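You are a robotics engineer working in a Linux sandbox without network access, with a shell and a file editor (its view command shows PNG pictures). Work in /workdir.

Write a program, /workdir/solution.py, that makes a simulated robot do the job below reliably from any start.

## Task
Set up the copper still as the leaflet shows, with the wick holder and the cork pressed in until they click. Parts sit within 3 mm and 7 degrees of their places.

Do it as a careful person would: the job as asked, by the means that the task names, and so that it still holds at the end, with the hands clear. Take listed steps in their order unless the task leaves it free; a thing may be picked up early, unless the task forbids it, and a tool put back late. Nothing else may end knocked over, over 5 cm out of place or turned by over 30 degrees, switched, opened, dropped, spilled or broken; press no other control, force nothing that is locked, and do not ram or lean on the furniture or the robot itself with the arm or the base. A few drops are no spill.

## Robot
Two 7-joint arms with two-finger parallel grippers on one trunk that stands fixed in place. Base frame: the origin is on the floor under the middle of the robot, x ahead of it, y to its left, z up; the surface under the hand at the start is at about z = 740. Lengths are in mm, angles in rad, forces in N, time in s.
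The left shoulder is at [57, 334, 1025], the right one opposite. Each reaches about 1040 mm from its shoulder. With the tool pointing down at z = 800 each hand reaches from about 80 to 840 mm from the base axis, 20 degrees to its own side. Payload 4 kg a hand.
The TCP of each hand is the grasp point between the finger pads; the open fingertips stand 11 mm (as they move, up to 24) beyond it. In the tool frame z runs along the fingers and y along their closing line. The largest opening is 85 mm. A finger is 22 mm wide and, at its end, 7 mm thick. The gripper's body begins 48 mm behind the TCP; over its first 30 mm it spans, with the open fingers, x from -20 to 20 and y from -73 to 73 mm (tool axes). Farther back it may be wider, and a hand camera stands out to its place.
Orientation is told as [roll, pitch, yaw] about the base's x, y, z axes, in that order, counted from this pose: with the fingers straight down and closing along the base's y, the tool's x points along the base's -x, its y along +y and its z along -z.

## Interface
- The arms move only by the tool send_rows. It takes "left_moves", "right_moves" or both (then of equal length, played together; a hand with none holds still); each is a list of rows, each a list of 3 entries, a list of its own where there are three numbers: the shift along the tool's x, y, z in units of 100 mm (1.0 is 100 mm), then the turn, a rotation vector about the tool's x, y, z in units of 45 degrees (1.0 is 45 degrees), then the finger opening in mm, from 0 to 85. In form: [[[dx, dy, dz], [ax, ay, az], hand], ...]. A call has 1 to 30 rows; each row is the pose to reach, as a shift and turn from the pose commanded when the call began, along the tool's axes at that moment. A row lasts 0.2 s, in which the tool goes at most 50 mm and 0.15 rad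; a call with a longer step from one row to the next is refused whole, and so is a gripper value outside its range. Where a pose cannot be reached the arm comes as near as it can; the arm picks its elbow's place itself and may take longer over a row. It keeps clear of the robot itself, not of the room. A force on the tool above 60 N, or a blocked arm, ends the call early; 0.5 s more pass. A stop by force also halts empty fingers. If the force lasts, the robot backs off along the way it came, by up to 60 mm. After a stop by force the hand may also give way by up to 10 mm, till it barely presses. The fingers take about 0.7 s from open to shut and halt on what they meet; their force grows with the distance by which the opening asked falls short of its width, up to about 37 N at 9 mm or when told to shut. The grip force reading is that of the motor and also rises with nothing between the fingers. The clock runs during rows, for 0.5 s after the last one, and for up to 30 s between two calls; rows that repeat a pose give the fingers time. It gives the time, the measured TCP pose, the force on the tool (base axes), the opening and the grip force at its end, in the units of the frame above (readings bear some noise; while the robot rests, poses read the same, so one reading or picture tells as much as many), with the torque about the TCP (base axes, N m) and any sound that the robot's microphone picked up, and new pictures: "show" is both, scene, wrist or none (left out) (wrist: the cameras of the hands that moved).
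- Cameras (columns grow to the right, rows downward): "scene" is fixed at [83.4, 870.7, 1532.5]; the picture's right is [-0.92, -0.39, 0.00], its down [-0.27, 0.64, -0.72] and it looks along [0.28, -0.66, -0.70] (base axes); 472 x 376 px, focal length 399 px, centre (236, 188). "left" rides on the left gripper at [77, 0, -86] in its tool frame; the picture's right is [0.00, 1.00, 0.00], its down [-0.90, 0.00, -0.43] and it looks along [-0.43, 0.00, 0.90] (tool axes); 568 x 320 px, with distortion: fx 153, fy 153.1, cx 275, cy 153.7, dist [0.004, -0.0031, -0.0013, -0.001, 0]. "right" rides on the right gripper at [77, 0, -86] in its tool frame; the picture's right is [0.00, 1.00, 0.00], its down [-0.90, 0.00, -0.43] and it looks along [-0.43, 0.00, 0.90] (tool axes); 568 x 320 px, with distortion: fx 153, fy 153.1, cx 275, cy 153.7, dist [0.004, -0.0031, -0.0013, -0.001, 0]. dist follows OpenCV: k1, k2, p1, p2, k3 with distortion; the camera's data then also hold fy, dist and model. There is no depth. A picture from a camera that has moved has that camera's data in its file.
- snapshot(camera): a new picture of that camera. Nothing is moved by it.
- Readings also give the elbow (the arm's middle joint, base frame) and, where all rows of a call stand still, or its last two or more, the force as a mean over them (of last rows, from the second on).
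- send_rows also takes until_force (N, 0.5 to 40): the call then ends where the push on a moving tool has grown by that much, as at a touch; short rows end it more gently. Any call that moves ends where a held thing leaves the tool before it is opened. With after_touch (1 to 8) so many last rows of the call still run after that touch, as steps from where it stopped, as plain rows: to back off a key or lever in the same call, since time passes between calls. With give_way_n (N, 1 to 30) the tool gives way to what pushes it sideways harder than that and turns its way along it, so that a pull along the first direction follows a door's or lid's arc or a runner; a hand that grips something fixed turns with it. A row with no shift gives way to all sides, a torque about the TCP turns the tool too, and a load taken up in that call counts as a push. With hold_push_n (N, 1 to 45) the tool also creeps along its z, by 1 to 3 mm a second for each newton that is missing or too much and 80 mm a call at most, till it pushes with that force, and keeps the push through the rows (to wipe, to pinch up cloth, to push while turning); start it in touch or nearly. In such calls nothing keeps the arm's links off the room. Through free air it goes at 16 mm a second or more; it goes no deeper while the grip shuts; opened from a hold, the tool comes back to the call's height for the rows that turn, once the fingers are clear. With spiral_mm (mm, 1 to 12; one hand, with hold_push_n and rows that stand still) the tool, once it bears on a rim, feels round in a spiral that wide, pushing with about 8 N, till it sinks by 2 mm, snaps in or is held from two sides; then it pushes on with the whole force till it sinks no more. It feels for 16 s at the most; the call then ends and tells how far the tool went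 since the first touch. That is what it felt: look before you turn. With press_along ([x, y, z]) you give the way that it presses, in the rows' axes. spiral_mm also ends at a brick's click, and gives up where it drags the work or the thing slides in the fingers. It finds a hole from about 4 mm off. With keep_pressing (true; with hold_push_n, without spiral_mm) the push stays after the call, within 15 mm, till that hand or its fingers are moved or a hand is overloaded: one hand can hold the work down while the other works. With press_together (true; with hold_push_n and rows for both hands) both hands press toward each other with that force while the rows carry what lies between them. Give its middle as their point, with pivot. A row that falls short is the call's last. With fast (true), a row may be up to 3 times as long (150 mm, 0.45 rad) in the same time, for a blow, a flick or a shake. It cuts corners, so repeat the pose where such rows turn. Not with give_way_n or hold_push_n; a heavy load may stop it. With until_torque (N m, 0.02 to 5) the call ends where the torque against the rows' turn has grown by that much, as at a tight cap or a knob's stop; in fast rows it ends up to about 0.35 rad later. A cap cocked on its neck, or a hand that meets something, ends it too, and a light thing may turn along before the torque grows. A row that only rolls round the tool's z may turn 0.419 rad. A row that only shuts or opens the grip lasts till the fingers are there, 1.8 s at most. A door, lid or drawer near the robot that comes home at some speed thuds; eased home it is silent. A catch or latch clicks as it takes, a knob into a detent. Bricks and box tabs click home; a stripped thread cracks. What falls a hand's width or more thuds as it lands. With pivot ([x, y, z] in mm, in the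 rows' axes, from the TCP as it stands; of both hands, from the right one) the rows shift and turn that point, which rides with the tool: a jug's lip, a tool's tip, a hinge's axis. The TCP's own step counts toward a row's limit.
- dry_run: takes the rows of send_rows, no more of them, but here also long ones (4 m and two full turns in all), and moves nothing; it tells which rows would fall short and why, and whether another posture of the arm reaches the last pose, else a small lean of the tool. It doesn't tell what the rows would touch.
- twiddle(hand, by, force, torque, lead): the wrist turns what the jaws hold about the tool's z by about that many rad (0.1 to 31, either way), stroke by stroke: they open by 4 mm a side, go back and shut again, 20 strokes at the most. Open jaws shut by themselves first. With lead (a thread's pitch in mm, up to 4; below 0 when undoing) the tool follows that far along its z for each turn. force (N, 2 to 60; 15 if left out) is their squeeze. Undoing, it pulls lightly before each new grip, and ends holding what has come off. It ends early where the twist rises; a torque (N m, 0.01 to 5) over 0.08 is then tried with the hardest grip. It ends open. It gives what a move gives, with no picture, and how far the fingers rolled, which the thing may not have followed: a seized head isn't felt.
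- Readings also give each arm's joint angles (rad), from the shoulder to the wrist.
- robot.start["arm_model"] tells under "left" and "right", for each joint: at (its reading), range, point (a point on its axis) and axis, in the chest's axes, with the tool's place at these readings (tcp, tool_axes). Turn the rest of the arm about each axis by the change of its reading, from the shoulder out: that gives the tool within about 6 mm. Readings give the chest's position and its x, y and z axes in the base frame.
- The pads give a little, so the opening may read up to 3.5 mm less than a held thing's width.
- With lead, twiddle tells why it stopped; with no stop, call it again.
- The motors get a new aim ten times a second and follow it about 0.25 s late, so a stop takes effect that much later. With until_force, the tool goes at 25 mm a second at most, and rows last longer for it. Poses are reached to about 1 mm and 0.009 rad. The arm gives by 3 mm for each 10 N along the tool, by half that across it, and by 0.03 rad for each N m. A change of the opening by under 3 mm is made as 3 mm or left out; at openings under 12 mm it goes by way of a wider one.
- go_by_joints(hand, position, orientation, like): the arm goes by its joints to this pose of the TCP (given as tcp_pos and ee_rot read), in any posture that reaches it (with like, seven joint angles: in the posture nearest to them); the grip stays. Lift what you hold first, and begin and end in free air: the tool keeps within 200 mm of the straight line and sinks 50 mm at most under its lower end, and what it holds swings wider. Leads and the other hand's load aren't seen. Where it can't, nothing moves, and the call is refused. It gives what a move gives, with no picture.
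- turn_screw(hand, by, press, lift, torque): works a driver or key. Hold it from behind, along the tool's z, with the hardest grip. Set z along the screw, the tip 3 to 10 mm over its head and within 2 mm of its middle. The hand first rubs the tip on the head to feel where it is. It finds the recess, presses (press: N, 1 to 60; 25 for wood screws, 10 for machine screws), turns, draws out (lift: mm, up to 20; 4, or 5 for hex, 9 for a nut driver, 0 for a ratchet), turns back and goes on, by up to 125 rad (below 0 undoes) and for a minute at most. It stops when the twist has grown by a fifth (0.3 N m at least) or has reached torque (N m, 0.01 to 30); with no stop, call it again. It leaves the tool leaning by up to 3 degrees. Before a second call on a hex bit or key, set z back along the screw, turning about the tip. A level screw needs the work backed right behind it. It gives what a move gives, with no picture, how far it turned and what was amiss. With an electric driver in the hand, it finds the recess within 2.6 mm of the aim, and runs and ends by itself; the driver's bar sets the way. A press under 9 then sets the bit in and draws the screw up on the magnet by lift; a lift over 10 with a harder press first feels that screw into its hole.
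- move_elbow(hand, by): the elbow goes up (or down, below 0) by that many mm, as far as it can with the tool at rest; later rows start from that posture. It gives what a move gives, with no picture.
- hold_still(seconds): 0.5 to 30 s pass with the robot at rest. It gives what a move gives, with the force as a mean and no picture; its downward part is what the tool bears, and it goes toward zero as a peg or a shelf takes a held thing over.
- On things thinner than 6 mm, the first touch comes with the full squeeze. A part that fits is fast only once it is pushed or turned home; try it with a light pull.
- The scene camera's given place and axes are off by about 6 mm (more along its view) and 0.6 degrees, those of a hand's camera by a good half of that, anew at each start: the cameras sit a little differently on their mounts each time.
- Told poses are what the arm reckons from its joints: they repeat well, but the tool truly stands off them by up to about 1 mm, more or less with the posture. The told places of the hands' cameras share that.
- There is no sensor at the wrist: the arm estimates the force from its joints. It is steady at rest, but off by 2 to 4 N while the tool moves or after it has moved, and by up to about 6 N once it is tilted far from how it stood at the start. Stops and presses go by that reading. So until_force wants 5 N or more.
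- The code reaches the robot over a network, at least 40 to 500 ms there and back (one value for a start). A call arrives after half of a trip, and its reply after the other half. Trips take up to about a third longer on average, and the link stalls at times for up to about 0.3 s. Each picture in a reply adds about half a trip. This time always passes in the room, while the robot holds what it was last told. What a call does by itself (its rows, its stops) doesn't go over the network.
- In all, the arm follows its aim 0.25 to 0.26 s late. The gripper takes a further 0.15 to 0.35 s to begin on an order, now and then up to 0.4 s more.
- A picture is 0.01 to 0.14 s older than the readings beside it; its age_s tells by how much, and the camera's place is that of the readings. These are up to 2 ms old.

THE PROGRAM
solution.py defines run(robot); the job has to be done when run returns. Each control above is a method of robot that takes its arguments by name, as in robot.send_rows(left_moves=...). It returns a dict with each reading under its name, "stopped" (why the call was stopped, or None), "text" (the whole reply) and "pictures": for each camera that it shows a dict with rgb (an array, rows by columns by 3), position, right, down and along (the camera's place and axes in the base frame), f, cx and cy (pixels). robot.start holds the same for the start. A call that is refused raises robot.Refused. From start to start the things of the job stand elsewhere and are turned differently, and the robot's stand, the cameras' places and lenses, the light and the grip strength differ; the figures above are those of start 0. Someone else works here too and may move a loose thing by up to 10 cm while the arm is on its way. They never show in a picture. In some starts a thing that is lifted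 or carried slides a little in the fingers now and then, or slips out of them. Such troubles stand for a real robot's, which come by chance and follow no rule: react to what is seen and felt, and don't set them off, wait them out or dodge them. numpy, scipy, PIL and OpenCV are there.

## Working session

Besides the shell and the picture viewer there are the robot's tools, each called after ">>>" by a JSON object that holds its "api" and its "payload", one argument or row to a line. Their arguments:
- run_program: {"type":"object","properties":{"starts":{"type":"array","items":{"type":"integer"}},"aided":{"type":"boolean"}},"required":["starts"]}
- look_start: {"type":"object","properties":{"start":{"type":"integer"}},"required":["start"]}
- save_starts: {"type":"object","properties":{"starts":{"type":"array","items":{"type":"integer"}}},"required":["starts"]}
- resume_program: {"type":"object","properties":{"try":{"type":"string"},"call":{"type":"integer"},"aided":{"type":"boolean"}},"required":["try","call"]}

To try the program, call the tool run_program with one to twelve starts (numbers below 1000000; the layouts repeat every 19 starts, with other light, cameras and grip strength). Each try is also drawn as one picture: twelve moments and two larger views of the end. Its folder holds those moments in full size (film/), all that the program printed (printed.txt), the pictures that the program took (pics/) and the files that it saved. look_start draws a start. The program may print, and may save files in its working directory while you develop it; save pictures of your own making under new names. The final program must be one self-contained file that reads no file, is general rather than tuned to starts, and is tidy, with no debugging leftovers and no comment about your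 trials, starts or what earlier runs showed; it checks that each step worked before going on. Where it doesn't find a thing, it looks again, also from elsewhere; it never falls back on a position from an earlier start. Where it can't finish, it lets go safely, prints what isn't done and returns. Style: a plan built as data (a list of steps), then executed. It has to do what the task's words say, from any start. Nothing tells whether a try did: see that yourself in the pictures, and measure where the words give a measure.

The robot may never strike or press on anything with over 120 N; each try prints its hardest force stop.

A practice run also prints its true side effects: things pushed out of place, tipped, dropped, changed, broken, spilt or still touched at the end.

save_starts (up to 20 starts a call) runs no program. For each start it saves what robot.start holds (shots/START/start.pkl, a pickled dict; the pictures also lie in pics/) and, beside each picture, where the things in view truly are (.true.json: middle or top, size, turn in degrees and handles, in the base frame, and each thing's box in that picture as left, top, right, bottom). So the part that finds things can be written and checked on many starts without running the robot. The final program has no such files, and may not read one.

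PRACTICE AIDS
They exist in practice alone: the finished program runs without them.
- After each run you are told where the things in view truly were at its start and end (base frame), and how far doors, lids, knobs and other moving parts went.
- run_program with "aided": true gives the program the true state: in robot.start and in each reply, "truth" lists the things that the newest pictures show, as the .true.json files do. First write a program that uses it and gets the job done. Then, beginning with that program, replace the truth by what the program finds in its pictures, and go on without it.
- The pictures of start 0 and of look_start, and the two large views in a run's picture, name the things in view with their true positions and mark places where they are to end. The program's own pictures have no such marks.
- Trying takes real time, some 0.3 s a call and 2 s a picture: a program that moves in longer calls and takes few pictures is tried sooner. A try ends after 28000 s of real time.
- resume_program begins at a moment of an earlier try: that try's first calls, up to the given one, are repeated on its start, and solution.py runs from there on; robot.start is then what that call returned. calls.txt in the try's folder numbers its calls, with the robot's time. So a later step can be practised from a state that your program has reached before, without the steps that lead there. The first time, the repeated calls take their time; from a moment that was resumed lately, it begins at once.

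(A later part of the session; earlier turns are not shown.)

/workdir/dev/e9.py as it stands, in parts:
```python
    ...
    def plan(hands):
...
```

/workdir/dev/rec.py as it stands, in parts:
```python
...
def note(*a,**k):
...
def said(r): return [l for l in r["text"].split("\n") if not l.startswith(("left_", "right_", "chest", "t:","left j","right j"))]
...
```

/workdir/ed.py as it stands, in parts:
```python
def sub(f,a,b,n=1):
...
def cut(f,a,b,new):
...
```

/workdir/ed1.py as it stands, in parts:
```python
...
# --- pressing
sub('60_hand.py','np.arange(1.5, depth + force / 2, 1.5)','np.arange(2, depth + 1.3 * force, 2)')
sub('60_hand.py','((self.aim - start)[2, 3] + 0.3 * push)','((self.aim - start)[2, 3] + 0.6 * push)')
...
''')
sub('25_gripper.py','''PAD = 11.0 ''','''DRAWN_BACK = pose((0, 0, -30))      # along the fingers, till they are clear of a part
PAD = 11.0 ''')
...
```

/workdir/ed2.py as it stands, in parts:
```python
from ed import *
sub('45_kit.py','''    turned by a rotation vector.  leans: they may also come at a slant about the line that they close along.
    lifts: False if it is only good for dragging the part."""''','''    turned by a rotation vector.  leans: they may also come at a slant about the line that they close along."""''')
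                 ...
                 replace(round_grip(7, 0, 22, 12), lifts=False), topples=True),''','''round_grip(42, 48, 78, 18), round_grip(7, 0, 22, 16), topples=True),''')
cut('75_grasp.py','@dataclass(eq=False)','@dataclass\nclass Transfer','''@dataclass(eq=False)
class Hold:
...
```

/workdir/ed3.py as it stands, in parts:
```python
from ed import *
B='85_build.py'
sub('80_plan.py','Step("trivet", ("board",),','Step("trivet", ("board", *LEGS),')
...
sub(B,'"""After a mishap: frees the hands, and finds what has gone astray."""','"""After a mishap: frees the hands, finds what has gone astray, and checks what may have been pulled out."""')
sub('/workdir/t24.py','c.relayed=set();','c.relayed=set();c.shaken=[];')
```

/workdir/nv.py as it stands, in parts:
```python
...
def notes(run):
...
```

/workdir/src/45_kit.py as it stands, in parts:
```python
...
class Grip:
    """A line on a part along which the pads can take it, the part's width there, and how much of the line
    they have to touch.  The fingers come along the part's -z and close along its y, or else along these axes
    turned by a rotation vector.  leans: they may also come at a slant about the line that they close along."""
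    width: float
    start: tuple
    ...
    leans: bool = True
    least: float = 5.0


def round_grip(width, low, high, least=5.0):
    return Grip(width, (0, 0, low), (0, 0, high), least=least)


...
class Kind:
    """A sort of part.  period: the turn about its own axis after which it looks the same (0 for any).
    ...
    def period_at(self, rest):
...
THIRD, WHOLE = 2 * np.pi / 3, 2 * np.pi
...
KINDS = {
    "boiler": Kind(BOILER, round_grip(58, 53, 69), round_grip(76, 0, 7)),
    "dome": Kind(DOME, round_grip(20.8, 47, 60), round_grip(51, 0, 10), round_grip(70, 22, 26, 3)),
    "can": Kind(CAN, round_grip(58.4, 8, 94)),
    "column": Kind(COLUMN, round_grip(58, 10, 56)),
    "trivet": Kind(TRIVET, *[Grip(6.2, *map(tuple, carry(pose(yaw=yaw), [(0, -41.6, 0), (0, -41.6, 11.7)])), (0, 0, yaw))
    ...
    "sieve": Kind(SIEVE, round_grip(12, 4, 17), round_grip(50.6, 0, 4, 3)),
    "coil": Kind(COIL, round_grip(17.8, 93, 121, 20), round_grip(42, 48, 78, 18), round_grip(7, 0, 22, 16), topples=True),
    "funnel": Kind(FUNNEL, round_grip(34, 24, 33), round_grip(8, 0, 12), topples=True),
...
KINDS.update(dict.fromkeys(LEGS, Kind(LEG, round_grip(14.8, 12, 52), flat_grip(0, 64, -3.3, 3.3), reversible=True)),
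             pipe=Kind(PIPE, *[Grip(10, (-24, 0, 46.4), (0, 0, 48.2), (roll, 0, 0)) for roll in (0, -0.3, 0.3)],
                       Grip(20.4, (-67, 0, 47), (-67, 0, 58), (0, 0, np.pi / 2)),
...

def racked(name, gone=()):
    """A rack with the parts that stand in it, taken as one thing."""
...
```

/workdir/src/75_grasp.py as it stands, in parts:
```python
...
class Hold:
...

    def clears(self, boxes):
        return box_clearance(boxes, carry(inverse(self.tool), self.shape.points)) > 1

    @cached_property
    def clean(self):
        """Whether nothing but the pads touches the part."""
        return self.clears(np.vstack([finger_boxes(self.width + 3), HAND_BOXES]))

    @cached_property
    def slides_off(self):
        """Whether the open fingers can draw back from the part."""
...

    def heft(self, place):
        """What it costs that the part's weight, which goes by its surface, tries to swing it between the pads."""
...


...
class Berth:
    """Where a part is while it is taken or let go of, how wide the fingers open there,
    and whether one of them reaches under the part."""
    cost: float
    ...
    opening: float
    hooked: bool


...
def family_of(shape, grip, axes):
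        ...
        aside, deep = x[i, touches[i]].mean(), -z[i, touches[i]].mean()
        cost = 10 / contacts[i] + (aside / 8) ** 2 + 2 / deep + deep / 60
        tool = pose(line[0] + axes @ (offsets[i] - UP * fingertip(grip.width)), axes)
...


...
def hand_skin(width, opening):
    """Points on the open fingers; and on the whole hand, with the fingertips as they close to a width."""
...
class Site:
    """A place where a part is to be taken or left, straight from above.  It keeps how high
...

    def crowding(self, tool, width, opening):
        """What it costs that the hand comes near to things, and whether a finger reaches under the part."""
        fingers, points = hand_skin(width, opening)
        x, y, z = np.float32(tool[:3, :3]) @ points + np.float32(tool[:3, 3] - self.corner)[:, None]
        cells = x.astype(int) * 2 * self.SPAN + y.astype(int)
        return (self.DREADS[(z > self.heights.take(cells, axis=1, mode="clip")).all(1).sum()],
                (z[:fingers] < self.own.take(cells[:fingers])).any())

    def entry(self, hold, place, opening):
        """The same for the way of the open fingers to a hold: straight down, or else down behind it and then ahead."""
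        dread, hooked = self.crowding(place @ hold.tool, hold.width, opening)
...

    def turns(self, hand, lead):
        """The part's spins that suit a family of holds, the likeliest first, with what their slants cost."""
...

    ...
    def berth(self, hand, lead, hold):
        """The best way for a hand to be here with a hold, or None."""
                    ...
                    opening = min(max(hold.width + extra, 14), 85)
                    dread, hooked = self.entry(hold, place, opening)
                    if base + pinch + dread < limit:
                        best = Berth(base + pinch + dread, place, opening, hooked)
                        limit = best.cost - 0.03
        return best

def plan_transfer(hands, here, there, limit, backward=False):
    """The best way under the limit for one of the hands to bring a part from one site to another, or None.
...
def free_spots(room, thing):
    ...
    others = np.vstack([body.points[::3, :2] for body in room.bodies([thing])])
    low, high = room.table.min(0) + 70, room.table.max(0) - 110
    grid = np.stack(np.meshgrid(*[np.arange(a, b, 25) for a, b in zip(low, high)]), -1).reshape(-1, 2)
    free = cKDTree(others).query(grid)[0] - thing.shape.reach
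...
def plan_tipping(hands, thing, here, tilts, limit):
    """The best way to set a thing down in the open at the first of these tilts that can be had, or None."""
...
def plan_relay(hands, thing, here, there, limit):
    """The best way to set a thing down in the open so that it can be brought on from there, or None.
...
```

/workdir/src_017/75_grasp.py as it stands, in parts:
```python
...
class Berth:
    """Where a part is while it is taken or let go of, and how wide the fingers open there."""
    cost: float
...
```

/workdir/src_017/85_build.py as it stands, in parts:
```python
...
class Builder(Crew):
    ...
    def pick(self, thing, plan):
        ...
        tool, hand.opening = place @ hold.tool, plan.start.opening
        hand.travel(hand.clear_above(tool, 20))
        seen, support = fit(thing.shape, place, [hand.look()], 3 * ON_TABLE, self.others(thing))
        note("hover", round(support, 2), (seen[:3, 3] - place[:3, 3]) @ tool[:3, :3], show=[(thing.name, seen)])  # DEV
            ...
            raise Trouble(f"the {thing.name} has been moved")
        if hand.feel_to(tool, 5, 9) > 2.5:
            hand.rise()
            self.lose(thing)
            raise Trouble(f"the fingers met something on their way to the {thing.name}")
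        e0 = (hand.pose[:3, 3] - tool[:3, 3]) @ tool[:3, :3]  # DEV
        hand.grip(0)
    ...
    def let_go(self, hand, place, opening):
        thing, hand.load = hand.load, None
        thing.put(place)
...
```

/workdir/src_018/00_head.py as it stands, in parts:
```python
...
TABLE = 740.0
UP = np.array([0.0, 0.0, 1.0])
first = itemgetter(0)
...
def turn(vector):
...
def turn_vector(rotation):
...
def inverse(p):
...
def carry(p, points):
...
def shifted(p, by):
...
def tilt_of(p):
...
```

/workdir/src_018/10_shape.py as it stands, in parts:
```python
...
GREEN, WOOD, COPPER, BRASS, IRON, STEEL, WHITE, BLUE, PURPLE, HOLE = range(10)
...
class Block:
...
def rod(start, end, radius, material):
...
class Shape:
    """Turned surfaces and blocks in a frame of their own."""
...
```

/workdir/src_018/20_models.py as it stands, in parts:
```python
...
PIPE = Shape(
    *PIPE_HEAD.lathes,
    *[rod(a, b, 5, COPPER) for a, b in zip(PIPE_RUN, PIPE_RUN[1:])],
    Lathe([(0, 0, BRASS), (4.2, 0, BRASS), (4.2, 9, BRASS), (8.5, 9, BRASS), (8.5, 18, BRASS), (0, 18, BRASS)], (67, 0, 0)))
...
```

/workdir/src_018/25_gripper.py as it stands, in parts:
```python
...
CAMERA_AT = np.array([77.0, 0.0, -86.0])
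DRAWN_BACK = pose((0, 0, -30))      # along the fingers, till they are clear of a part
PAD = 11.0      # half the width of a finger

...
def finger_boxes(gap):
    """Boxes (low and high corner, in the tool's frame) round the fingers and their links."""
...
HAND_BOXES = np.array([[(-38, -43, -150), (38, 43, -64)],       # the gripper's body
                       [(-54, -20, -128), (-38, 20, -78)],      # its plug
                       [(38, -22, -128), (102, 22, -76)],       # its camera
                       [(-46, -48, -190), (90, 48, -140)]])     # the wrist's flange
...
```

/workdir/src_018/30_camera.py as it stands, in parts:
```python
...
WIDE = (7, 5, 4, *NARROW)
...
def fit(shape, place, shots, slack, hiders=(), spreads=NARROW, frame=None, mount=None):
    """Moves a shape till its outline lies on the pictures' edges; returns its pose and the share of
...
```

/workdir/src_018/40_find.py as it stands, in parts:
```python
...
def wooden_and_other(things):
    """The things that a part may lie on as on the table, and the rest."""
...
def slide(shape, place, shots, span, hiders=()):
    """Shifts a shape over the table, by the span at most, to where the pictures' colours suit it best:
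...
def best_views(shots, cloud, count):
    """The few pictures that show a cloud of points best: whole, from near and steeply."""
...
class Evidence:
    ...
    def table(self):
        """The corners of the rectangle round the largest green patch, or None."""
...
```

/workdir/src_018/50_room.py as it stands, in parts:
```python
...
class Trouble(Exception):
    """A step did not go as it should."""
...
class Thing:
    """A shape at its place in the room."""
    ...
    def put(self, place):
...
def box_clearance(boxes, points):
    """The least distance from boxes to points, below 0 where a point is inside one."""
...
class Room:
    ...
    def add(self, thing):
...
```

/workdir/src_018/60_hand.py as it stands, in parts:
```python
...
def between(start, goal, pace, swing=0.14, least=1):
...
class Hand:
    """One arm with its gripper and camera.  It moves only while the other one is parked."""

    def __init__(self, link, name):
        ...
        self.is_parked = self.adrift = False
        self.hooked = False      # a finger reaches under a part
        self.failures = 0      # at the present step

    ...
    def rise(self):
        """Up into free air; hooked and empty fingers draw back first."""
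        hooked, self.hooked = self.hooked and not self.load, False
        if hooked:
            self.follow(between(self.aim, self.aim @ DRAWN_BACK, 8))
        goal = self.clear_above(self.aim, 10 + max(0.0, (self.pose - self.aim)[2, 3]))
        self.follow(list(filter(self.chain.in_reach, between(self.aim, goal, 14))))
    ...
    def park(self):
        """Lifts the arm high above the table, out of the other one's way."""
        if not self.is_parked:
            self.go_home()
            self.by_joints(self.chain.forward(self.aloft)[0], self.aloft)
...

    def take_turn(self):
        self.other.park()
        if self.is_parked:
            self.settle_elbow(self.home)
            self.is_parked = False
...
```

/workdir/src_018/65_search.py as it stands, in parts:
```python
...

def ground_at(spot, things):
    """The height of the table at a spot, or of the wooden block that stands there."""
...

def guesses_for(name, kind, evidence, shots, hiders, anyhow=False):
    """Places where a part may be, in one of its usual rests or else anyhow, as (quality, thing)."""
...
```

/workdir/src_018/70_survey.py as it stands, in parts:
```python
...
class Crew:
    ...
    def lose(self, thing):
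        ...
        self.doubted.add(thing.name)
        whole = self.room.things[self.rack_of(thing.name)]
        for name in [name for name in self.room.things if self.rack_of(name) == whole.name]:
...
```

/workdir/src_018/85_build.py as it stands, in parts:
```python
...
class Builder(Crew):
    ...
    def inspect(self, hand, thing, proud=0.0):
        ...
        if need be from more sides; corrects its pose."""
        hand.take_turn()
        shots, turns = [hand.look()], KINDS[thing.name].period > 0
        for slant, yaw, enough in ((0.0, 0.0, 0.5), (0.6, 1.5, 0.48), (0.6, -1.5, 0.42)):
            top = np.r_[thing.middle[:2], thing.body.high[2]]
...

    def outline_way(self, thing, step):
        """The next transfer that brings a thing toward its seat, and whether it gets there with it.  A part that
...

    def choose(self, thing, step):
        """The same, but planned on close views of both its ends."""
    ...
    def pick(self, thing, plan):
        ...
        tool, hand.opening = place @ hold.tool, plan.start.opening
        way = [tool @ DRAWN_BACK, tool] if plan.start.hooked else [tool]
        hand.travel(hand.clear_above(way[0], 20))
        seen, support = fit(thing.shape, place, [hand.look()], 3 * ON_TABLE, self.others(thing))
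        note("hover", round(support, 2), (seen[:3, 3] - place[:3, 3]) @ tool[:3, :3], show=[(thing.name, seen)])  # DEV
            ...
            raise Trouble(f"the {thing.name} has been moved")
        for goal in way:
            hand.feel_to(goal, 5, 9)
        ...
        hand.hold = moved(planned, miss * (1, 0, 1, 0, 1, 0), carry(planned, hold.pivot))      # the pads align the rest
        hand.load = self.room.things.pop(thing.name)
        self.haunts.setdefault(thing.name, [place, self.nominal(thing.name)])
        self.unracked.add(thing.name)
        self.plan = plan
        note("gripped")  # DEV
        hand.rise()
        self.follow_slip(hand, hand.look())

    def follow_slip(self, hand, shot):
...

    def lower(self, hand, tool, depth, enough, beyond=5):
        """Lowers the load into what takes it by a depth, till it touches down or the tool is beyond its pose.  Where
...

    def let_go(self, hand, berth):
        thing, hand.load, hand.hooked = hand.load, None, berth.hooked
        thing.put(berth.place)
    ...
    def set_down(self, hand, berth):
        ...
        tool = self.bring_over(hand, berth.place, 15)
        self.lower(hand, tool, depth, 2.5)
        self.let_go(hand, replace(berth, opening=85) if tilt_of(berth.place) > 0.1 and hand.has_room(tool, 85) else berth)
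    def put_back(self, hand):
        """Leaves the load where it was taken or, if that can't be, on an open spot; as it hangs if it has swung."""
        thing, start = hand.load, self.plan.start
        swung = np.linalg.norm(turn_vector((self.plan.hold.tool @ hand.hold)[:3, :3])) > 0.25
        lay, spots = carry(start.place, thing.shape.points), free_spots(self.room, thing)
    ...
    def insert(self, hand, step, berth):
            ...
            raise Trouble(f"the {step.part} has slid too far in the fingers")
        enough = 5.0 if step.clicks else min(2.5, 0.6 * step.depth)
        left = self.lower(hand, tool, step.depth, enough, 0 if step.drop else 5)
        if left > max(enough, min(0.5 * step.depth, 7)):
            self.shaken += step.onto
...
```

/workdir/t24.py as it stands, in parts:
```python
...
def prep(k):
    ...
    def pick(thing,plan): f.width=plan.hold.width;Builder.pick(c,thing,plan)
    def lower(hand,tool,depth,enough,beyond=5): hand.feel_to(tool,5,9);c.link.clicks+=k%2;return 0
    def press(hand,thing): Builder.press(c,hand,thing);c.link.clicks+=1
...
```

View /workdir/v/a.png

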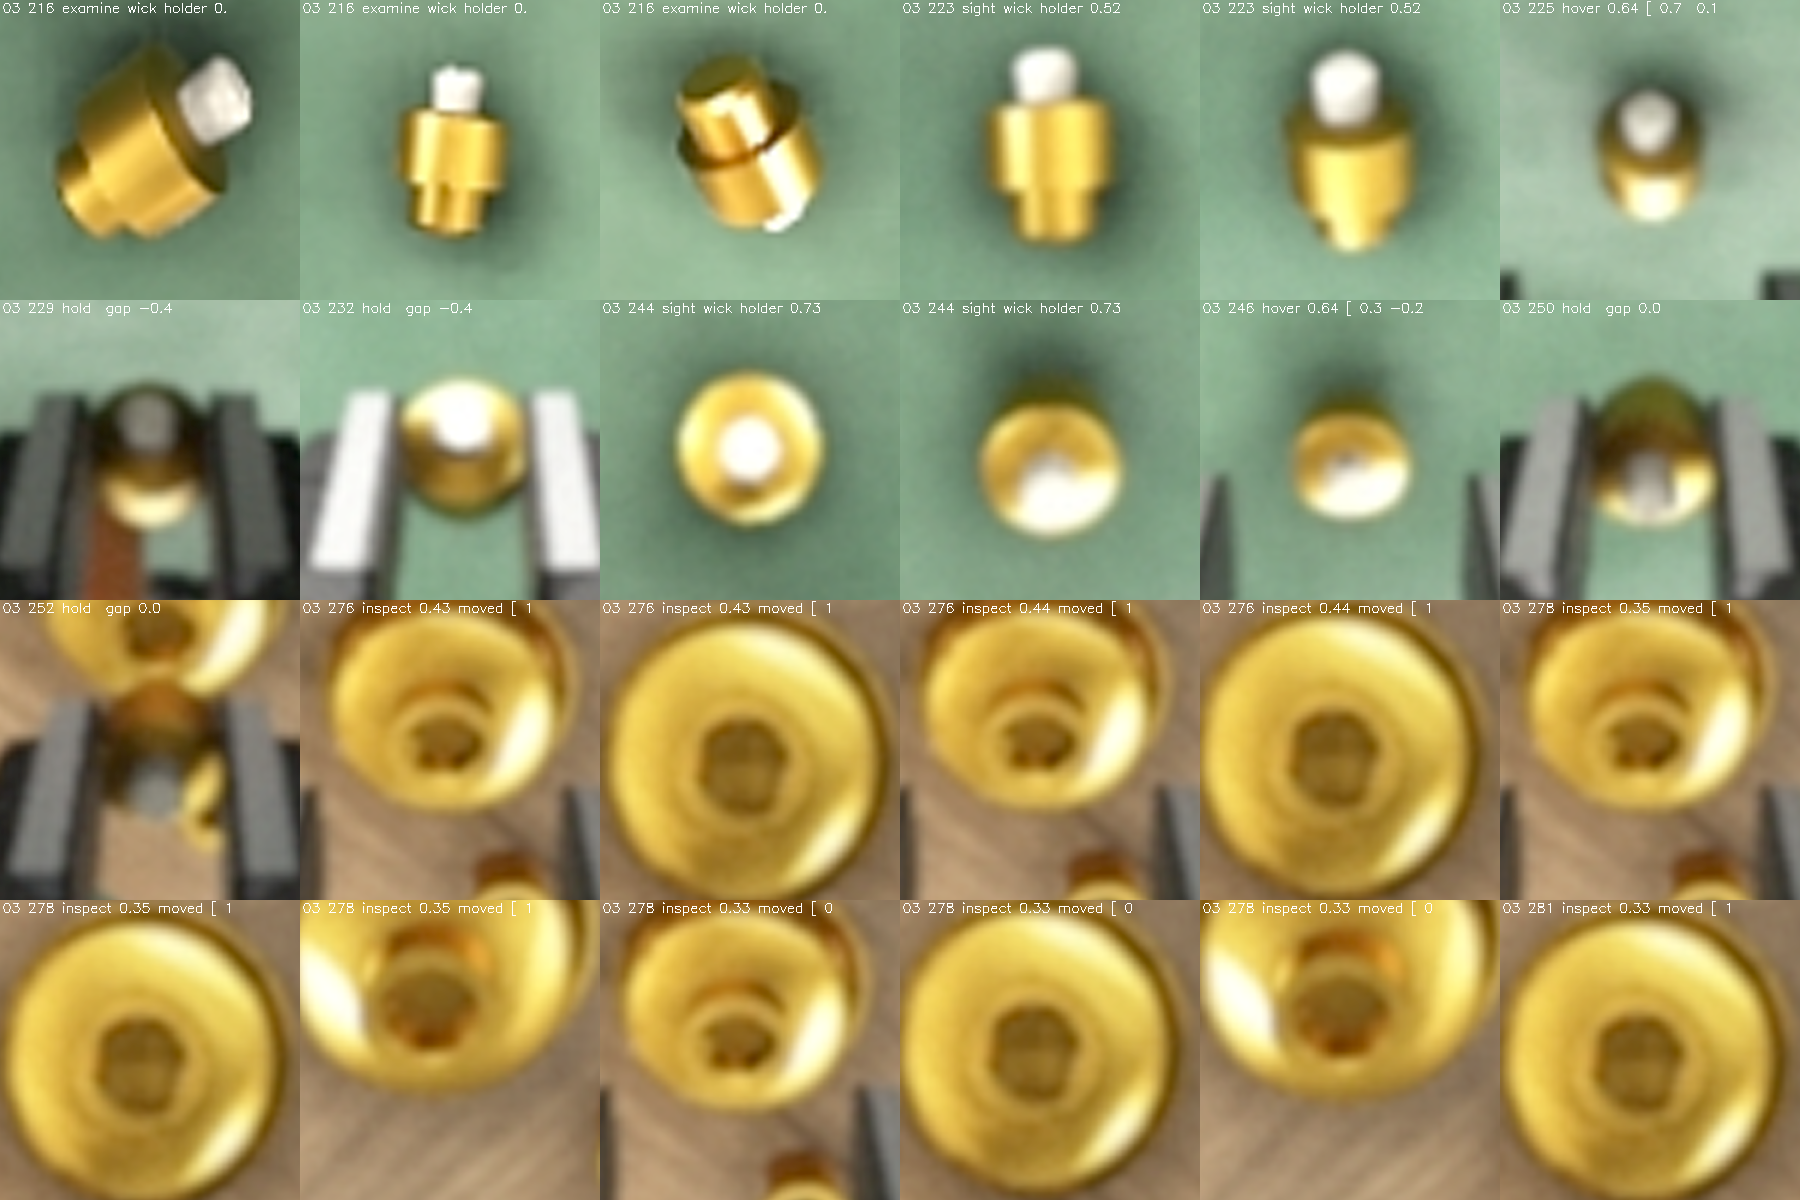

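```bash
cd /workdir && python3 - <<'EOF'
import glob,re
for part in('wick holder','cork'):
  print(part)
  for d in sorted(glob.glob('runs/01[5-8]_*')):
    step='';final=False;out=[]
    for l in open(d+'/notes.txt'):
        w=l.split()
        if w[1]=='STEP': step=' '.join(w[2:])
        if step!=part: continue
        if w[1]=='plan': final='relay' not in l
        if final and w[1]=='insert': out.append('| '+re.search(r'left (\S+)',l)[1])
        if final and w[1] in('push','wiggle','spiral'): out.append(w[1][0]+re.search(r'\[(.*?)\]',l)[1].split()[-1])
        if w[1]=='bear' and ('snap' in l or 'click' in l): out.append('click')
        if w[1]=='press': out.append('PRESS')
    if out: print('  ',d[5:8],d[14:],*out,end=';')
  print()
EOF
```

```text
wick holder
   015 1035 | 6.9 p6.4 w6.0 s3.6;   015 19 | 7.4 p7.1 w5.0;   015 20 | 6.1 p4.3;   015 22 | 8.0 p6.6 w5.8 s3.8 PRESS;   015 27 | 6.6 p4.7;Traceback (most recent call last):
  File "<stdin>", line 8, in <module>
IndexError: list index out of range
```

```bash
cd /workdir && cat > t84.py <<'EOF'
import glob,re,sys
for part in('wick holder','cork'):
  print(part)
  for d in sorted(glob.glob('runs/'+sys.argv[1]+'_*')):
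    step='';final=False;out=[]
    for l in open(d+'/notes.txt'):
        w=l.split()
        if len(w)<2: continue
        if w[1]=='STEP': step=' '.join(w[2:])
        if step!=part: continue
        if w[1]=='plan': final='relay' not in l
        if final and w[1]=='insert': out.append('| '+re.search(r'left (\S+)',l)[1])
        if final and w[1] in('push','wiggle','spiral'): out.append(w[1][0]+re.search(r'\[(.*?)\]',l)[1].split()[-1])
        if w[1]=='bear' and ('snap' in l or 'click' in l): out.append('click'+re.search(r'\[(.*?)\]',l)[1].split()[-1])
        if w[1]=='press': out.append('PRESS')
    if out: print('  ',d[5:8],d[14:],*out,end=';')
  print()
EOF
python3 t84.py '01[6-8]'
```

```text
wick holder
   016 100 | 6.3 p5.5 w4.1;   016 102 | 6.7 p4.6;   016 105 | 6.3 p5.9 w4.6;   016 106 | 7.1 p6.4 w5.5 s3.5 PRESS | 6.1 p5.7 w4.5;   016 108 | 6.7 p5.7 w4.3 PRESS | 7.0 p6.2 w4.8;   016 110 | 7.0 p5.9 w4.5;   016 95 | 6.4 p5.5 w4.3;   016 98 | 6.1 p5.4 w4.0;   017 200 | 6.7 p6.3 w5.5 s4.0 click-3.7;   017 201 | 6.4 p5.8 w4.3 click-3.7;   017 202 | 5.7 p5.8 w4.4 click-4.4;   017 203 | 6.5 p5.7 w4.0 click-3.8;   017 204 | 6.7 p6.0 w4.5 click-4.3;   017 205 | 6.5 p6.0 w4.5 click-4.1;   017 206 | 6.7 p5.9 w4.3 click-3.8;   017 207 | 6.9 p6.6 w5.8 s5.0 click-4.4;   018 300 | 6.4 p6.0 w4.8 click-4.5;   018 301 | 6.8 p5.7 w3.9 click-3.5;   018 302 | 6.8 p5.8 w3.9 click-4.3;   018 303 | 6.8 p6.4 w5.1 s4.0 | 6.4 p6.0 w5.0 s4.4 click-5.5;   018 304 | 6.6 p5.9 w4.5 click-4.5;   018 306 | 6.7 p5.9 w4.7 click-3.5;   018 307 | 6.2 p5.7 w4.6 click-4.4;
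cork
   016 100 | 1.3;   016 102 | 1.6;   016 106 | 1.1;   016 98 | 1.3 PRESS;   017 200 | 1.1 PRESS;   017 201 | -2.9 PRESS click-9.1;   017 202 | 1.2 PRESS click-9.6;   017 204 | 1.2 click-1.4;   017 205 | 1.6 click-1.7;   017 206 | 1.1 click-1.1;   018 301 | -5.0 PRESS click-10.1;   018 303 | 1.1 click-1.7;
```

```bash
cd /workdir && export OMP_NUM_THREADS=1 OPENBLAS_NUM_THREADS=1 && cp -r src src_hooked && cat > ed4.py <<'EOF'
from ed import *
B='85_build.py';Gp='75_grasp.py';H='60_hand.py'
# --- no hooked entries
cut(Gp,'    def clears','    def heft','''    @cached_property
    def clean(self):
        """Whether nothing but the pads touches the part."""
        boxes = np.vstack([finger_boxes(self.width + 3), HAND_BOXES])
        return box_clearance(boxes, carry(inverse(self.tool), self.shape.points)) > 1

''')
sub(Gp,''' how wide the fingers open there,
    and whether one of them reaches under the part."""''',''' and how wide the fingers open there."""''')
sub(Gp,'    hooked: bool\n','')
cut(Gp,'    def crowding','    def turns','''    def crowding(self, tool, width, opening):
        """What it costs that the hand comes near to things."""
        fingers, points = hand_skin(width, opening)
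        x, y, z = np.float32(tool[:3, :3]) @ points + np.float32(tool[:3, 3] - self.corner)[:, None]
        cells = x.astype(int) * 2 * self.SPAN + y.astype(int)
        if (z[:fingers] < self.own.take(cells[:fingers])).any():
            return np.inf
        return self.DREADS[(z > self.heights.take(cells, axis=1, mode="clip")).all(1).sum()]

''')
sub(Gp,'''                    dread, hooked = self.entry(hold, place, opening)
                    if base + pinch + dread < limit:
                        best = Berth(base + pinch + dread, place, opening, hooked)
                        limit = best.cost - 0.03
''','''                    cost = base + pinch + self.crowding(place @ hold.tool, hold.width, opening)
                    if cost < limit:
                        best, limit = Berth(cost, place, opening), cost - 0.03
''')
sub('25_gripper.py','DRAWN_BACK = pose((0, 0, -30))      # along the fingers, till they are clear of a part\n','')
sub(H,'        self.hooked = False      # a finger reaches under a part\n','')
sub(H,'''        """Up into free air; hooked and empty fingers draw back first."""
        hooked, self.hooked = self.hooked and not self.load, False
        if hooked:
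            self.follow(between(self.aim, self.aim @ DRAWN_BACK, 8))
''','''        """Up into free air."""
''')
sub(B,'''        way = [tool @ DRAWN_BACK, tool] if plan.start.hooked else [tool]
        hand.travel(hand.clear_above(way[0], 20))
''','''        hand.travel(hand.clear_above(tool, 20))
''')
cut(B,'        for goal in way:','        e0 = ','''        if hand.feel_to(tool, 5, 9) > 2.5:
            hand.rise()
            self.lose(thing)
            raise Trouble(f"the fingers met something on their way to the {thing.name}")
''')
sub(B,'thing, hand.load, hand.hooked = hand.load, None, berth.hooked','thing, hand.load = hand.load, None')
# --- grips
sub('45_kit.py','''they may also come at a slant about the line that they close along."""''','''they may also come at a slant about the line that they close along.
    doubt: what it costs to trust the grip."""''')
sub('45_kit.py','    least: float = 5.0\n','    least: float = 5.0\n    doubt: float = 0.0\n')
sub('45_kit.py','''def round_grip(width, low, high, least=5.0):
    return Grip(width, (0, 0, low), (0, 0, high), least=least)''','''def round_grip(width, low, high, least=5.0, doubt=0.0):
    return Grip(width, (0, 0, low), (0, 0, high), least=least, doubt=doubt)''')
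sub('45_kit.py','round_grip(7, 0, 22, 16)','round_grip(7, 0, 22, 16, 6)')
sub(Gp,'cost = 10 / contacts[i]','cost = grip.doubt + 10 / contacts[i]')
cut('45_kit.py','             pipe=Kind(','def racked','''             pipe=Kind(PIPE, *[Grip(10, (-34, 0, 45), (0, 0, 48.2), (roll, 0, 0)) for roll in (0, -0.3, 0.3)],
                       *[Grip(10, (27, 0, 45.9), (49, 0, 44.1), tuple(turn_vector(turn([0, 0.083, 0]) @ turn([roll, 0, 0]))),
                              least=14) for roll in np.r_[-7:-1, 2:9] * np.pi / 8], period=WHOLE))


''')
# --- free spots keep off the edges
sub(Gp,'''    low, high = room.table.min(0) + 70, room.table.max(0) - 110
''','''    low, high = np.sort(room.table, axis=0)[1:3] + np.outer((1, -1), (45, 70)) + np.outer((1, -1), (1, 1)) * thing.shape.reach
''')
# --- lying on the edge of a block
cut('65_search.py','def ground_at','def guesses_for','''def grounds_at(spot, reach, things):
    """The heights that a part of this reach may lie on with its centre at a spot: the table's or a wooden block's."""
    for thing in wooden_and_other(things)[0]:
        block, local = thing.shape.blocks[0], carry(inverse(thing.pose), spot)
        outside = np.maximum(block.low - local, local - block.high)[:2].max()
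        if outside < reach / 2:
            return [TABLE + block.high[2]] + [TABLE] * bool(outside > 0)
    return [TABLE]


def poses_at(kind, rests, spot, shots, hiders, count=3):
    """The few ways of resting with its centre near a spot that suit the pictures best."""
    shots, tried = best_views(shots, spot + kind.shape.points - kind.shape.centre, 2), []
    for rest, ground in itertools.product(rests, grounds_at(spot, kind.shape.reach, hiders)):
        for yaw in np.arange(0, kind.period_at(rest) + 0.01, min(0.55, 20 / kind.shape.reach)):
            place = pose(yaw=yaw) @ rest
            place[:3, 3] += np.r_[(spot - carry(place, kind.shape.centre))[:2], ground]
            tried.append(slide(kind.shape, place, shots, 6 + kind.shape.reach / 3, hiders))
            if len(tried) > 3 and max(tried, key=first)[0] < 0:
                break
    return [place for _, place in sorted(tried, key=first)[-count:]]


''')
# --- lower
cut(B,'    def lower','    def let_go','''    def lower(self, hand, tool, depth, enough, bearable, beyond=5):
        """Lowers the load into what takes it by a depth, till it touches down or the tool is beyond its pose.
        Where that isn't near enough to the pose it is coaxed on, and where it isn't even bearable
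        the way in is felt for.  Returns how far above the pose it ends."""
        hand.feel_to(shifted(tool, UP * (depth + 3)), 5, 9)
        left = hand.feel_to(shifted(tool, -UP * beyond), 1.3, 6) - beyond
        note("insert", "err", (hand.pose[:3, 3] - tool[:3, 3])[:2], "left", round(left, 1), hand.reading("force"), hand.reading("torque") * 100, hand.link.readings["stopped"] is not None)  # DEV
        for remedy, above in ((hand.push, enough), (hand.wiggle, enough), (partial(hand.push, spiral_mm=4), bearable)):
            if depth and left > above:
                t0 = hand.link.readings["t"]  # DEV
                remedy()
                left = hand.pose[2, 3] - tool[2, 3]
                note("wiggle" if remedy == hand.wiggle else "push" if remedy == hand.push else "spiral", hand.pose[:3, 3] - tool[:3, 3], hand.reading("force"), round(hand.link.readings["t"] - t0), said(hand.link.readings))  # DEV
        return left

''')
sub(B,'self.lower(hand, tool, depth, 2.5)','self.lower(hand, tool, depth, 2.5, 4)')
sub(B,'''        enough = 5.0 if step.clicks else min(2.5, 0.6 * step.depth)
        left = self.lower(hand, tool, step.depth, enough, 0 if step.drop else 5)
        if left > max(enough, min(0.5 * step.depth, 7)):''','''        enough, bearable = (5.0, step.depth - 1.5) if step.clicks else np.minimum((2.5, 7), 0.55 * step.depth)
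        left = self.lower(hand, tool, step.depth, enough, bearable, 0 if step.drop else 5)
        if left > bearable:''')
sub('/workdir/t24.py','def lower(hand,tool,depth,enough,beyond=5)','def lower(hand,tool,depth,enough,bearable,beyond=5)')
# --- hand-over
sub(H,'''        if not self.is_parked:
            self.go_home()''','''        if not self.is_parked and self.name not in self.room.things:
            self.go_home()''')
sub(H,'''        """Lifts the arm high above the table, out of the other one's way."""''','''        """Lifts the arm high above the table, out of the other one's way, unless it stands by."""''')
sub(H,'''        self.other.park()
        if self.is_parked:''','''        self.other.park()
        self.room.things.pop(self.name, None)
        if self.is_parked:''')
sub(H,'''    def take_turn(self):''','''    def stand_by(self):
        """Stays as it is till its next turn, as a thing in the room."""
        spine = carry(inverse(self.pose), self.chain.spine(self.reading("joint angles")))
        pieces = [Block(*box, IRON) for box in np.vstack([finger_boxes(self.gap), HAND_BOXES])]
        pieces += [rod(start, end, 55, IRON) for start, end in zip(spine[1:], spine[2:])]
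        self.room.add(Thing(self.name, Shape(*pieces), self.pose))

    def give_way(self):
        """Lets go of what the other hand has taken hold of, and leaves."""
        self.other.stand_by()
        self.take_turn()
        self.load = None
        self.grip(self.gap + 20)
        self.follow(between(self.aim, self.aim @ pose((0, 0, -80)), 10))
        self.park()
        self.other.take_turn()

    def take_turn(self):''')
sub(H,'It moves only while the other one is parked.','It moves only while the other one is parked or stands by.')
sub(B,'''        hand.load = self.room.things.pop(thing.name)
''','''        hand.load = self.room.things.pop(thing.name, thing)
''')
sub(B,'''        note("gripped")  # DEV
''','''        note("gripped")  # DEV
        if hand.other.load:
            hand.other.give_way()
''')
sub(B,'''        thing, start = hand.load, self.plan.start
''','''        hand.take_turn()
        thing, start = hand.load, self.plan.start
''')
sub('70_survey.py','whole = self.room.things[self.rack_of(thing.name)]','whole = self.room.things.get(self.rack_of(thing.name), thing)')
cut(B,'    def outline_way','    def choose','''    def hold_out(self, thing, plan):
        """One hand takes a part and holds it upright high above the table, where the other one has a good look at it."""
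        hand = plan.hand
        self.pick(thing, plan)
        for ahead, forward in itertools.product((400, 340, 470), (0.5, 0.2, 0.8)):
            fingers = hand.hold[2, :3]      # their way, in the part's frame
            place = pose((ahead, 0, 1010), yaw=hand.side * (forward - np.pi / 2) - np.arctan2(fingers[1], fingers[0]))
            if hand.route(place @ inverse(hand.hold), 10):
                break
        hand.travel(place @ inverse(hand.hold))
        hand.stand_by()
        shots = [hand.other.look_at(thing.middle, 150, slant, hand.side * yaw) for slant, yaw in ((0.7, 0.4), (0.7, 1.6), (0, 1))]
        place, support = fit(thing.shape, thing.pose, shots, (4, 4, 4, 0.15, 0.15, 0.15), self.others(thing), WIDE)
        note("held out", round(support, 2), (inverse(thing.pose) @ place)[:3, 3], np.degrees(turn_vector((inverse(thing.pose) @ place)[:3, :3])), show=[(thing.name, place)], shots=3)  # DEV
        if support < 0.3:
            raise Trouble(f"the {thing.name} does not show in the {hand.name} hand")
        thing.put(place)

    def outline_way(self, thing, step):
        """The next transfer that brings a thing toward its seat, and whether it gets there with it.  A part that
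        has fallen over is stood up first if it can stand; one that can't be turned so far is turned part way,
        and the pipe, which lies too flat for that, goes from hand to hand."""
        kind, tilt, here = KINDS[thing.name], tilt_of(thing.pose), Site(self.room, thing, thing.pose)
        if kind.stands and tilt > 0.1:
            there, direct = None, plan_tipping(self.hands, thing, here, np.arange(0, 0.7 * kind.brink, 0.3), 12)
        else:
            there = Site(self.room, thing, shifted(self.nominal(step.part), UP * step.drop), step.depth + 28)
            direct = plan_transfer(self.hands, here, there, 12)
        if thing.shape is PIPE and tilt > 0.1 and (grasp := plan_transfer(self.hands, here, here, 14)):
            self.hold_out(thing, grasp)
            way = direct = plan_transfer([grasp.hand.other], Site(self.room, thing, thing.pose), there, 14)
        else:
            awkward = not direct or direct.start.cost > 2 and thing.name not in self.relayed
            way = (awkward and plan_relay(self.hands, thing, here, there, direct.cost + 1 if direct else 22) or direct
                   or plan_tipping(self.hands, thing, here, np.arange(0.6, tilt - 0.4, 0.3), 18))
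        if not way:
            raise Trouble(f"there is no way to take the {thing.name}")
        return way, bool(there) and way is direct

''')
EOF
python3 ed4.py && (timeout 560 python3 t74.py 2 'pipe' > o3.txt 2>&1;timeout 200 python3 t74.py 3 'pipe' >> o3.txt 2>&1;timeout 200 python3 t74.py 4 'pipe' >> o3.txt 2>&1 ) & cd /workdir; OMP_NUM_THREADS=1 timeout 560 python3 t74.py 1 'boiler|can|tripod' > o4.txt 2>&1; wait; cat o3.txt o4.txt
```

```text
pipe 90 L15 gap 15 wall 128 FAILED 3s the right arm finds no free way put back
pipe 180 L4 gap 7 wall 187 FAILED 38s the right arm finds no free way put back
pipe -90 L8 gap 11 wall 171 ok 4s [1.3 14/14 w10]
LEEWAY right [ 429.  -18. 1055.] [ 0.02  0.65  0.    2.32  1.35 -1.54 -1.66]
LEEWAY right [ 427.  -28. 1055.] [ 0.    0.64  0.01  2.33  1.38 -1.56 -1.66]
LEEWAY right [ 425.  -38. 1055.] [-0.02  0.64  0.02  2.33  1.41 -1.57 -1.65]
LEEWAY right [ 423.  -48. 1055.] [-0.05  0.64  0.03  2.34  1.44 -1.58 -1.65]
LEEWAY right [ 421.  -57. 1054.] [-0.07  0.64  0.05  2.34  1.47 -1.6  -1.65]
LEEWAY right [ 419.  -67. 1054.] [-0.1   0.64  0.06  2.35  1.51 -1.61 -1.64]
LEEWAY right [ 417.  -77. 1054.] [-0.12  0.64  0.07  2.35  1.54 -1.62 -1.64]
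LEEWAY right [ 415.  -87. 1054.] [-0.14  0.64  0.08  2.35  1.57 -1.63 -1.64]
LEEWAY right [ 413.  -97. 1054.] [-0.17  0.64  0.09  2.35  1.6  -1.65 -1.64]
LEEWAY right [ 424.  -98. 1045.] [-0.16  0.63  0.11  2.34  1.58 -1.61 -1.59]
LEEWAY right [ 435.  -99. 1036.] [-0.14  0.62  0.12  2.33  1.55 -1.56 -1.54]
LEEWAY right [ 446. -101. 1028.] [-0.12  0.61  0.13  2.32  1.53 -1.52 -1.5 ]
LEEWAY right [ 457. -104. 1019.] [-0.11  0.6   0.14  2.31  1.5  -1.48 -1.45]
LEEWAY right [ 469. -108. 1013.] [-0.09  0.59  0.16  2.31  1.48 -1.44 -1.4 ]
LEEWAY right [ 481. -113. 1006.] [-0.08  0.58  0.17  2.3   1.45 -1.4  -1.35]
LEEWAY right [ 492. -118. 1000.] [-0.06  0.57  0.18  2.29  1.42 -1.36 -1.31]
LEEWAY right [ 504. -124.  994.] [-0.04  0.56  0.2   2.28  1.4  -1.32 -1.26]
LEEWAY right [ 515. -130.  990.] [-0.03  0.54  0.21  2.27  1.37 -1.27 -1.21]
LEEWAY right [ 526. -137.  985.] [-0.01  0.54  0.23  2.27  1.34 -1.23 -1.16]
LEEWAY right [ 537. -145.  982.] [ 0.01  0.52  0.24  2.26  1.32 -1.19 -1.12]
LEEWAY right [ 547. -153.  979.] [ 0.02  0.51  0.25  2.25  1.3  -1.15 -1.07]
LEEWAY right [ 557. -162.  977.] [ 0.04  0.5   0.27  2.24  1.27 -1.1  -1.03]
LEEWAY right [ 567. -170.  975.] [ 0.06  0.49  0.28  2.24  1.25 -1.06 -0.99]
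LEEWAY right [ 576. -180.  974.] [ 0.08  0.48  0.3   2.23  1.23 -1.02 -0.95]
LEEWAY right [ 585. -189.  973.] [ 0.1   0.47  0.32  2.22  1.21 -0.98 -0.9 ]
LEEWAY right [ 592. -199.  973.] [ 0.11  0.46  0.33  2.21  1.19 -0.93 -0.86]
LEEWAY right [ 600. -209.  973.] [ 0.13  0.45  0.35  2.2   1.17 -0.89 -0.82]
LEEWAY right [ 607. -219.  973.] [ 0.15  0.44  0.36  2.2   1.15 -0.84 -0.78]
LEEWAY right [ 613. -229.  974.] [ 0.17  0.43  0.38  2.19  1.13 -0.8  -0.74]
LEEWAY right [ 623. -250.  976.] [ 0.21  0.41  0.41  2.17  1.1  -0.71 -0.67]
LEEWAY right [ 630. -270.  980.] [ 0.25  0.39  0.45  2.16  1.08 -0.61 -0.6 ]
LEEWAY right [ 635. -289.  984.] [ 0.29  0.37  0.48  2.14  1.07 -0.52 -0.55]
LEEWAY right [ 636. -308.  988.] [ 0.32  0.35  0.5   2.12  1.09 -0.42 -0.51]
LEEWAY right [ 634. -325.  993.] [ 0.34  0.33  0.51  2.11  1.13 -0.32 -0.5 ]
LEEWAY right [ 630. -341.  997.] [ 0.34  0.3   0.49  2.09  1.23 -0.22 -0.55]
LEEWAY right [ 628. -345.  999.] [ 0.32  0.29  0.46  2.08  1.3  -0.17 -0.6 ]
LEEWAY right [ 625. -350. 1000.] [ 0.29  0.28  0.41  2.08  1.41 -0.13 -0.68]
LEEWAY right [ 623. -354. 1002.] [ 0.26  0.27  0.36  2.07  1.59 -0.09 -0.84]
LEEWAY right [ 621. -357. 1003.] [ 0.3   0.27  0.4   2.07  1.82 -0.09 -1.06]
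LEEWAY right [ 618. -360. 1004.] [ 0.39  0.27  0.52  2.07  1.94 -0.11 -1.18]
LEEWAY right [ 616. -362. 1005.] [ 0.48  0.27  0.63  2.07  2.03 -0.14 -1.27]
LEEWAY right [ 613. -365. 1005.] [ 0.55  0.28  0.71  2.06  2.1  -0.16 -1.33]
LEEWAY right [ 607. -370. 1007.] [ 0.67  0.29  0.86  2.06  2.21 -0.2  -1.43]
LEEWAY right [ 601. -374. 1009.] [ 0.76  0.3   0.97  2.05  2.3  -0.24 -1.5 ]
LEEWAY right [ 594. -377. 1011.] [ 0.84  0.31  1.07  2.04  2.38 -0.28 -1.55]
LEEWAY right [ 587. -380. 1012.] [ 0.91  0.33  1.16  2.04  2.44 -0.33 -1.59]
LEEWAY right [ 572. -384. 1015.] [ 1.01  0.34  1.29  2.02  2.55 -0.41 -1.65]
LEEWAY right [ 554. -384. 1018.] [ 1.09  0.35  1.38  2.01  2.64 -0.5  -1.68]
LEEWAY right [ 535. -382. 1021.] [ 1.16  0.35  1.46  1.99  2.72 -0.59 -1.69]
LEEWAY right [ 515. -377. 1024.] [ 1.23  0.34  1.52  1.97  2.79 -0.69 -1.69]
LEEWAY right [ 493. -370. 1027.] [ 1.3   0.32  1.58  1.96  2.85 -0.78 -1.69]
LEEWAY right [ 471. -361. 1031.] [ 1.38  0.29  1.63  1.94  2.91 -0.88 -1.68]
LEEWAY right [ 447. -349. 1036.] [ 1.47  0.25  1.69  1.92  2.96 -0.97 -1.66]
LEEWAY right [ 423. -336. 1043.] [ 1.59  0.22  1.77  1.91  3.   -1.07 -1.63]
LEEWAY right [ 410. -328. 1046.] [ 1.66  0.2   1.82  1.9   3.01 -1.13 -1.61]
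LEEWAY right [ 398. -321. 1050.] [ 1.72  0.2   1.88  1.89  3.   -1.18 -1.57]
LEEWAY right [ 372. -306. 1059.] [ 1.85  0.2   1.99  1.87  2.99 -1.29 -1.49]
LEEWAY right [ 358. -298. 1065.] [ 1.89  0.21  2.04  1.86  2.96 -1.34 -1.42]
LEEWAY right [ 345. -290. 1070.] [ 1.93  0.22  2.09  1.85  2.95 -1.4  -1.37]
LEEWAY right [ 345. -290. 1070.] [ 1.93  0.22  2.09  1.85  2.95 -1.4  -1.37]
pipe 90 L15 gap 12 wall 156 ok 5s [2.1 17/17 w10]
pipe 180 L1 gap 12 wall 286 FAILED 40s the left arm finds no free way put back
pipe -90 L9 gap 6 wall 227 FAILED 6s the right arm finds no free way put back
pipe 90 L13 gap 11 wall 249 FAILED 4s the right arm finds no free way put back
pipe 180 L17 gap 34 wall 247 FAILED 34s the right arm finds no free way put back
pipe -90 L10 gap 20 wall 155 FAILED 33s there is no way to take the pipe
Traceback (most recent call last):
  File "/workdir/t74.py", line 17, in <module>
    try: c.carry_out(st)
         ~~~~~~~~~~~^^^^
  File "/workdir/src/85_build.py", line 367, in carry_out
    self.fetch(step)
    ~~~~~~~~~~^^^^^^
  File "/workdir/src/85_build.py", line 321, in fetch
    self.insert(plan.hand, step, plan.end)
    ~~~~~~~~~~~^^^^^^^^^^^^^^^^^^^^^^^^^^^
  File "/workdir/src/85_build.py", line 283, in insert
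    left = self.lower(hand, tool, step.depth, enough, bearable, 0 if step.drop else 5)
TypeError: prep.<locals>.lower() takes from 4 to 5 positional arguments but 6 were given
```

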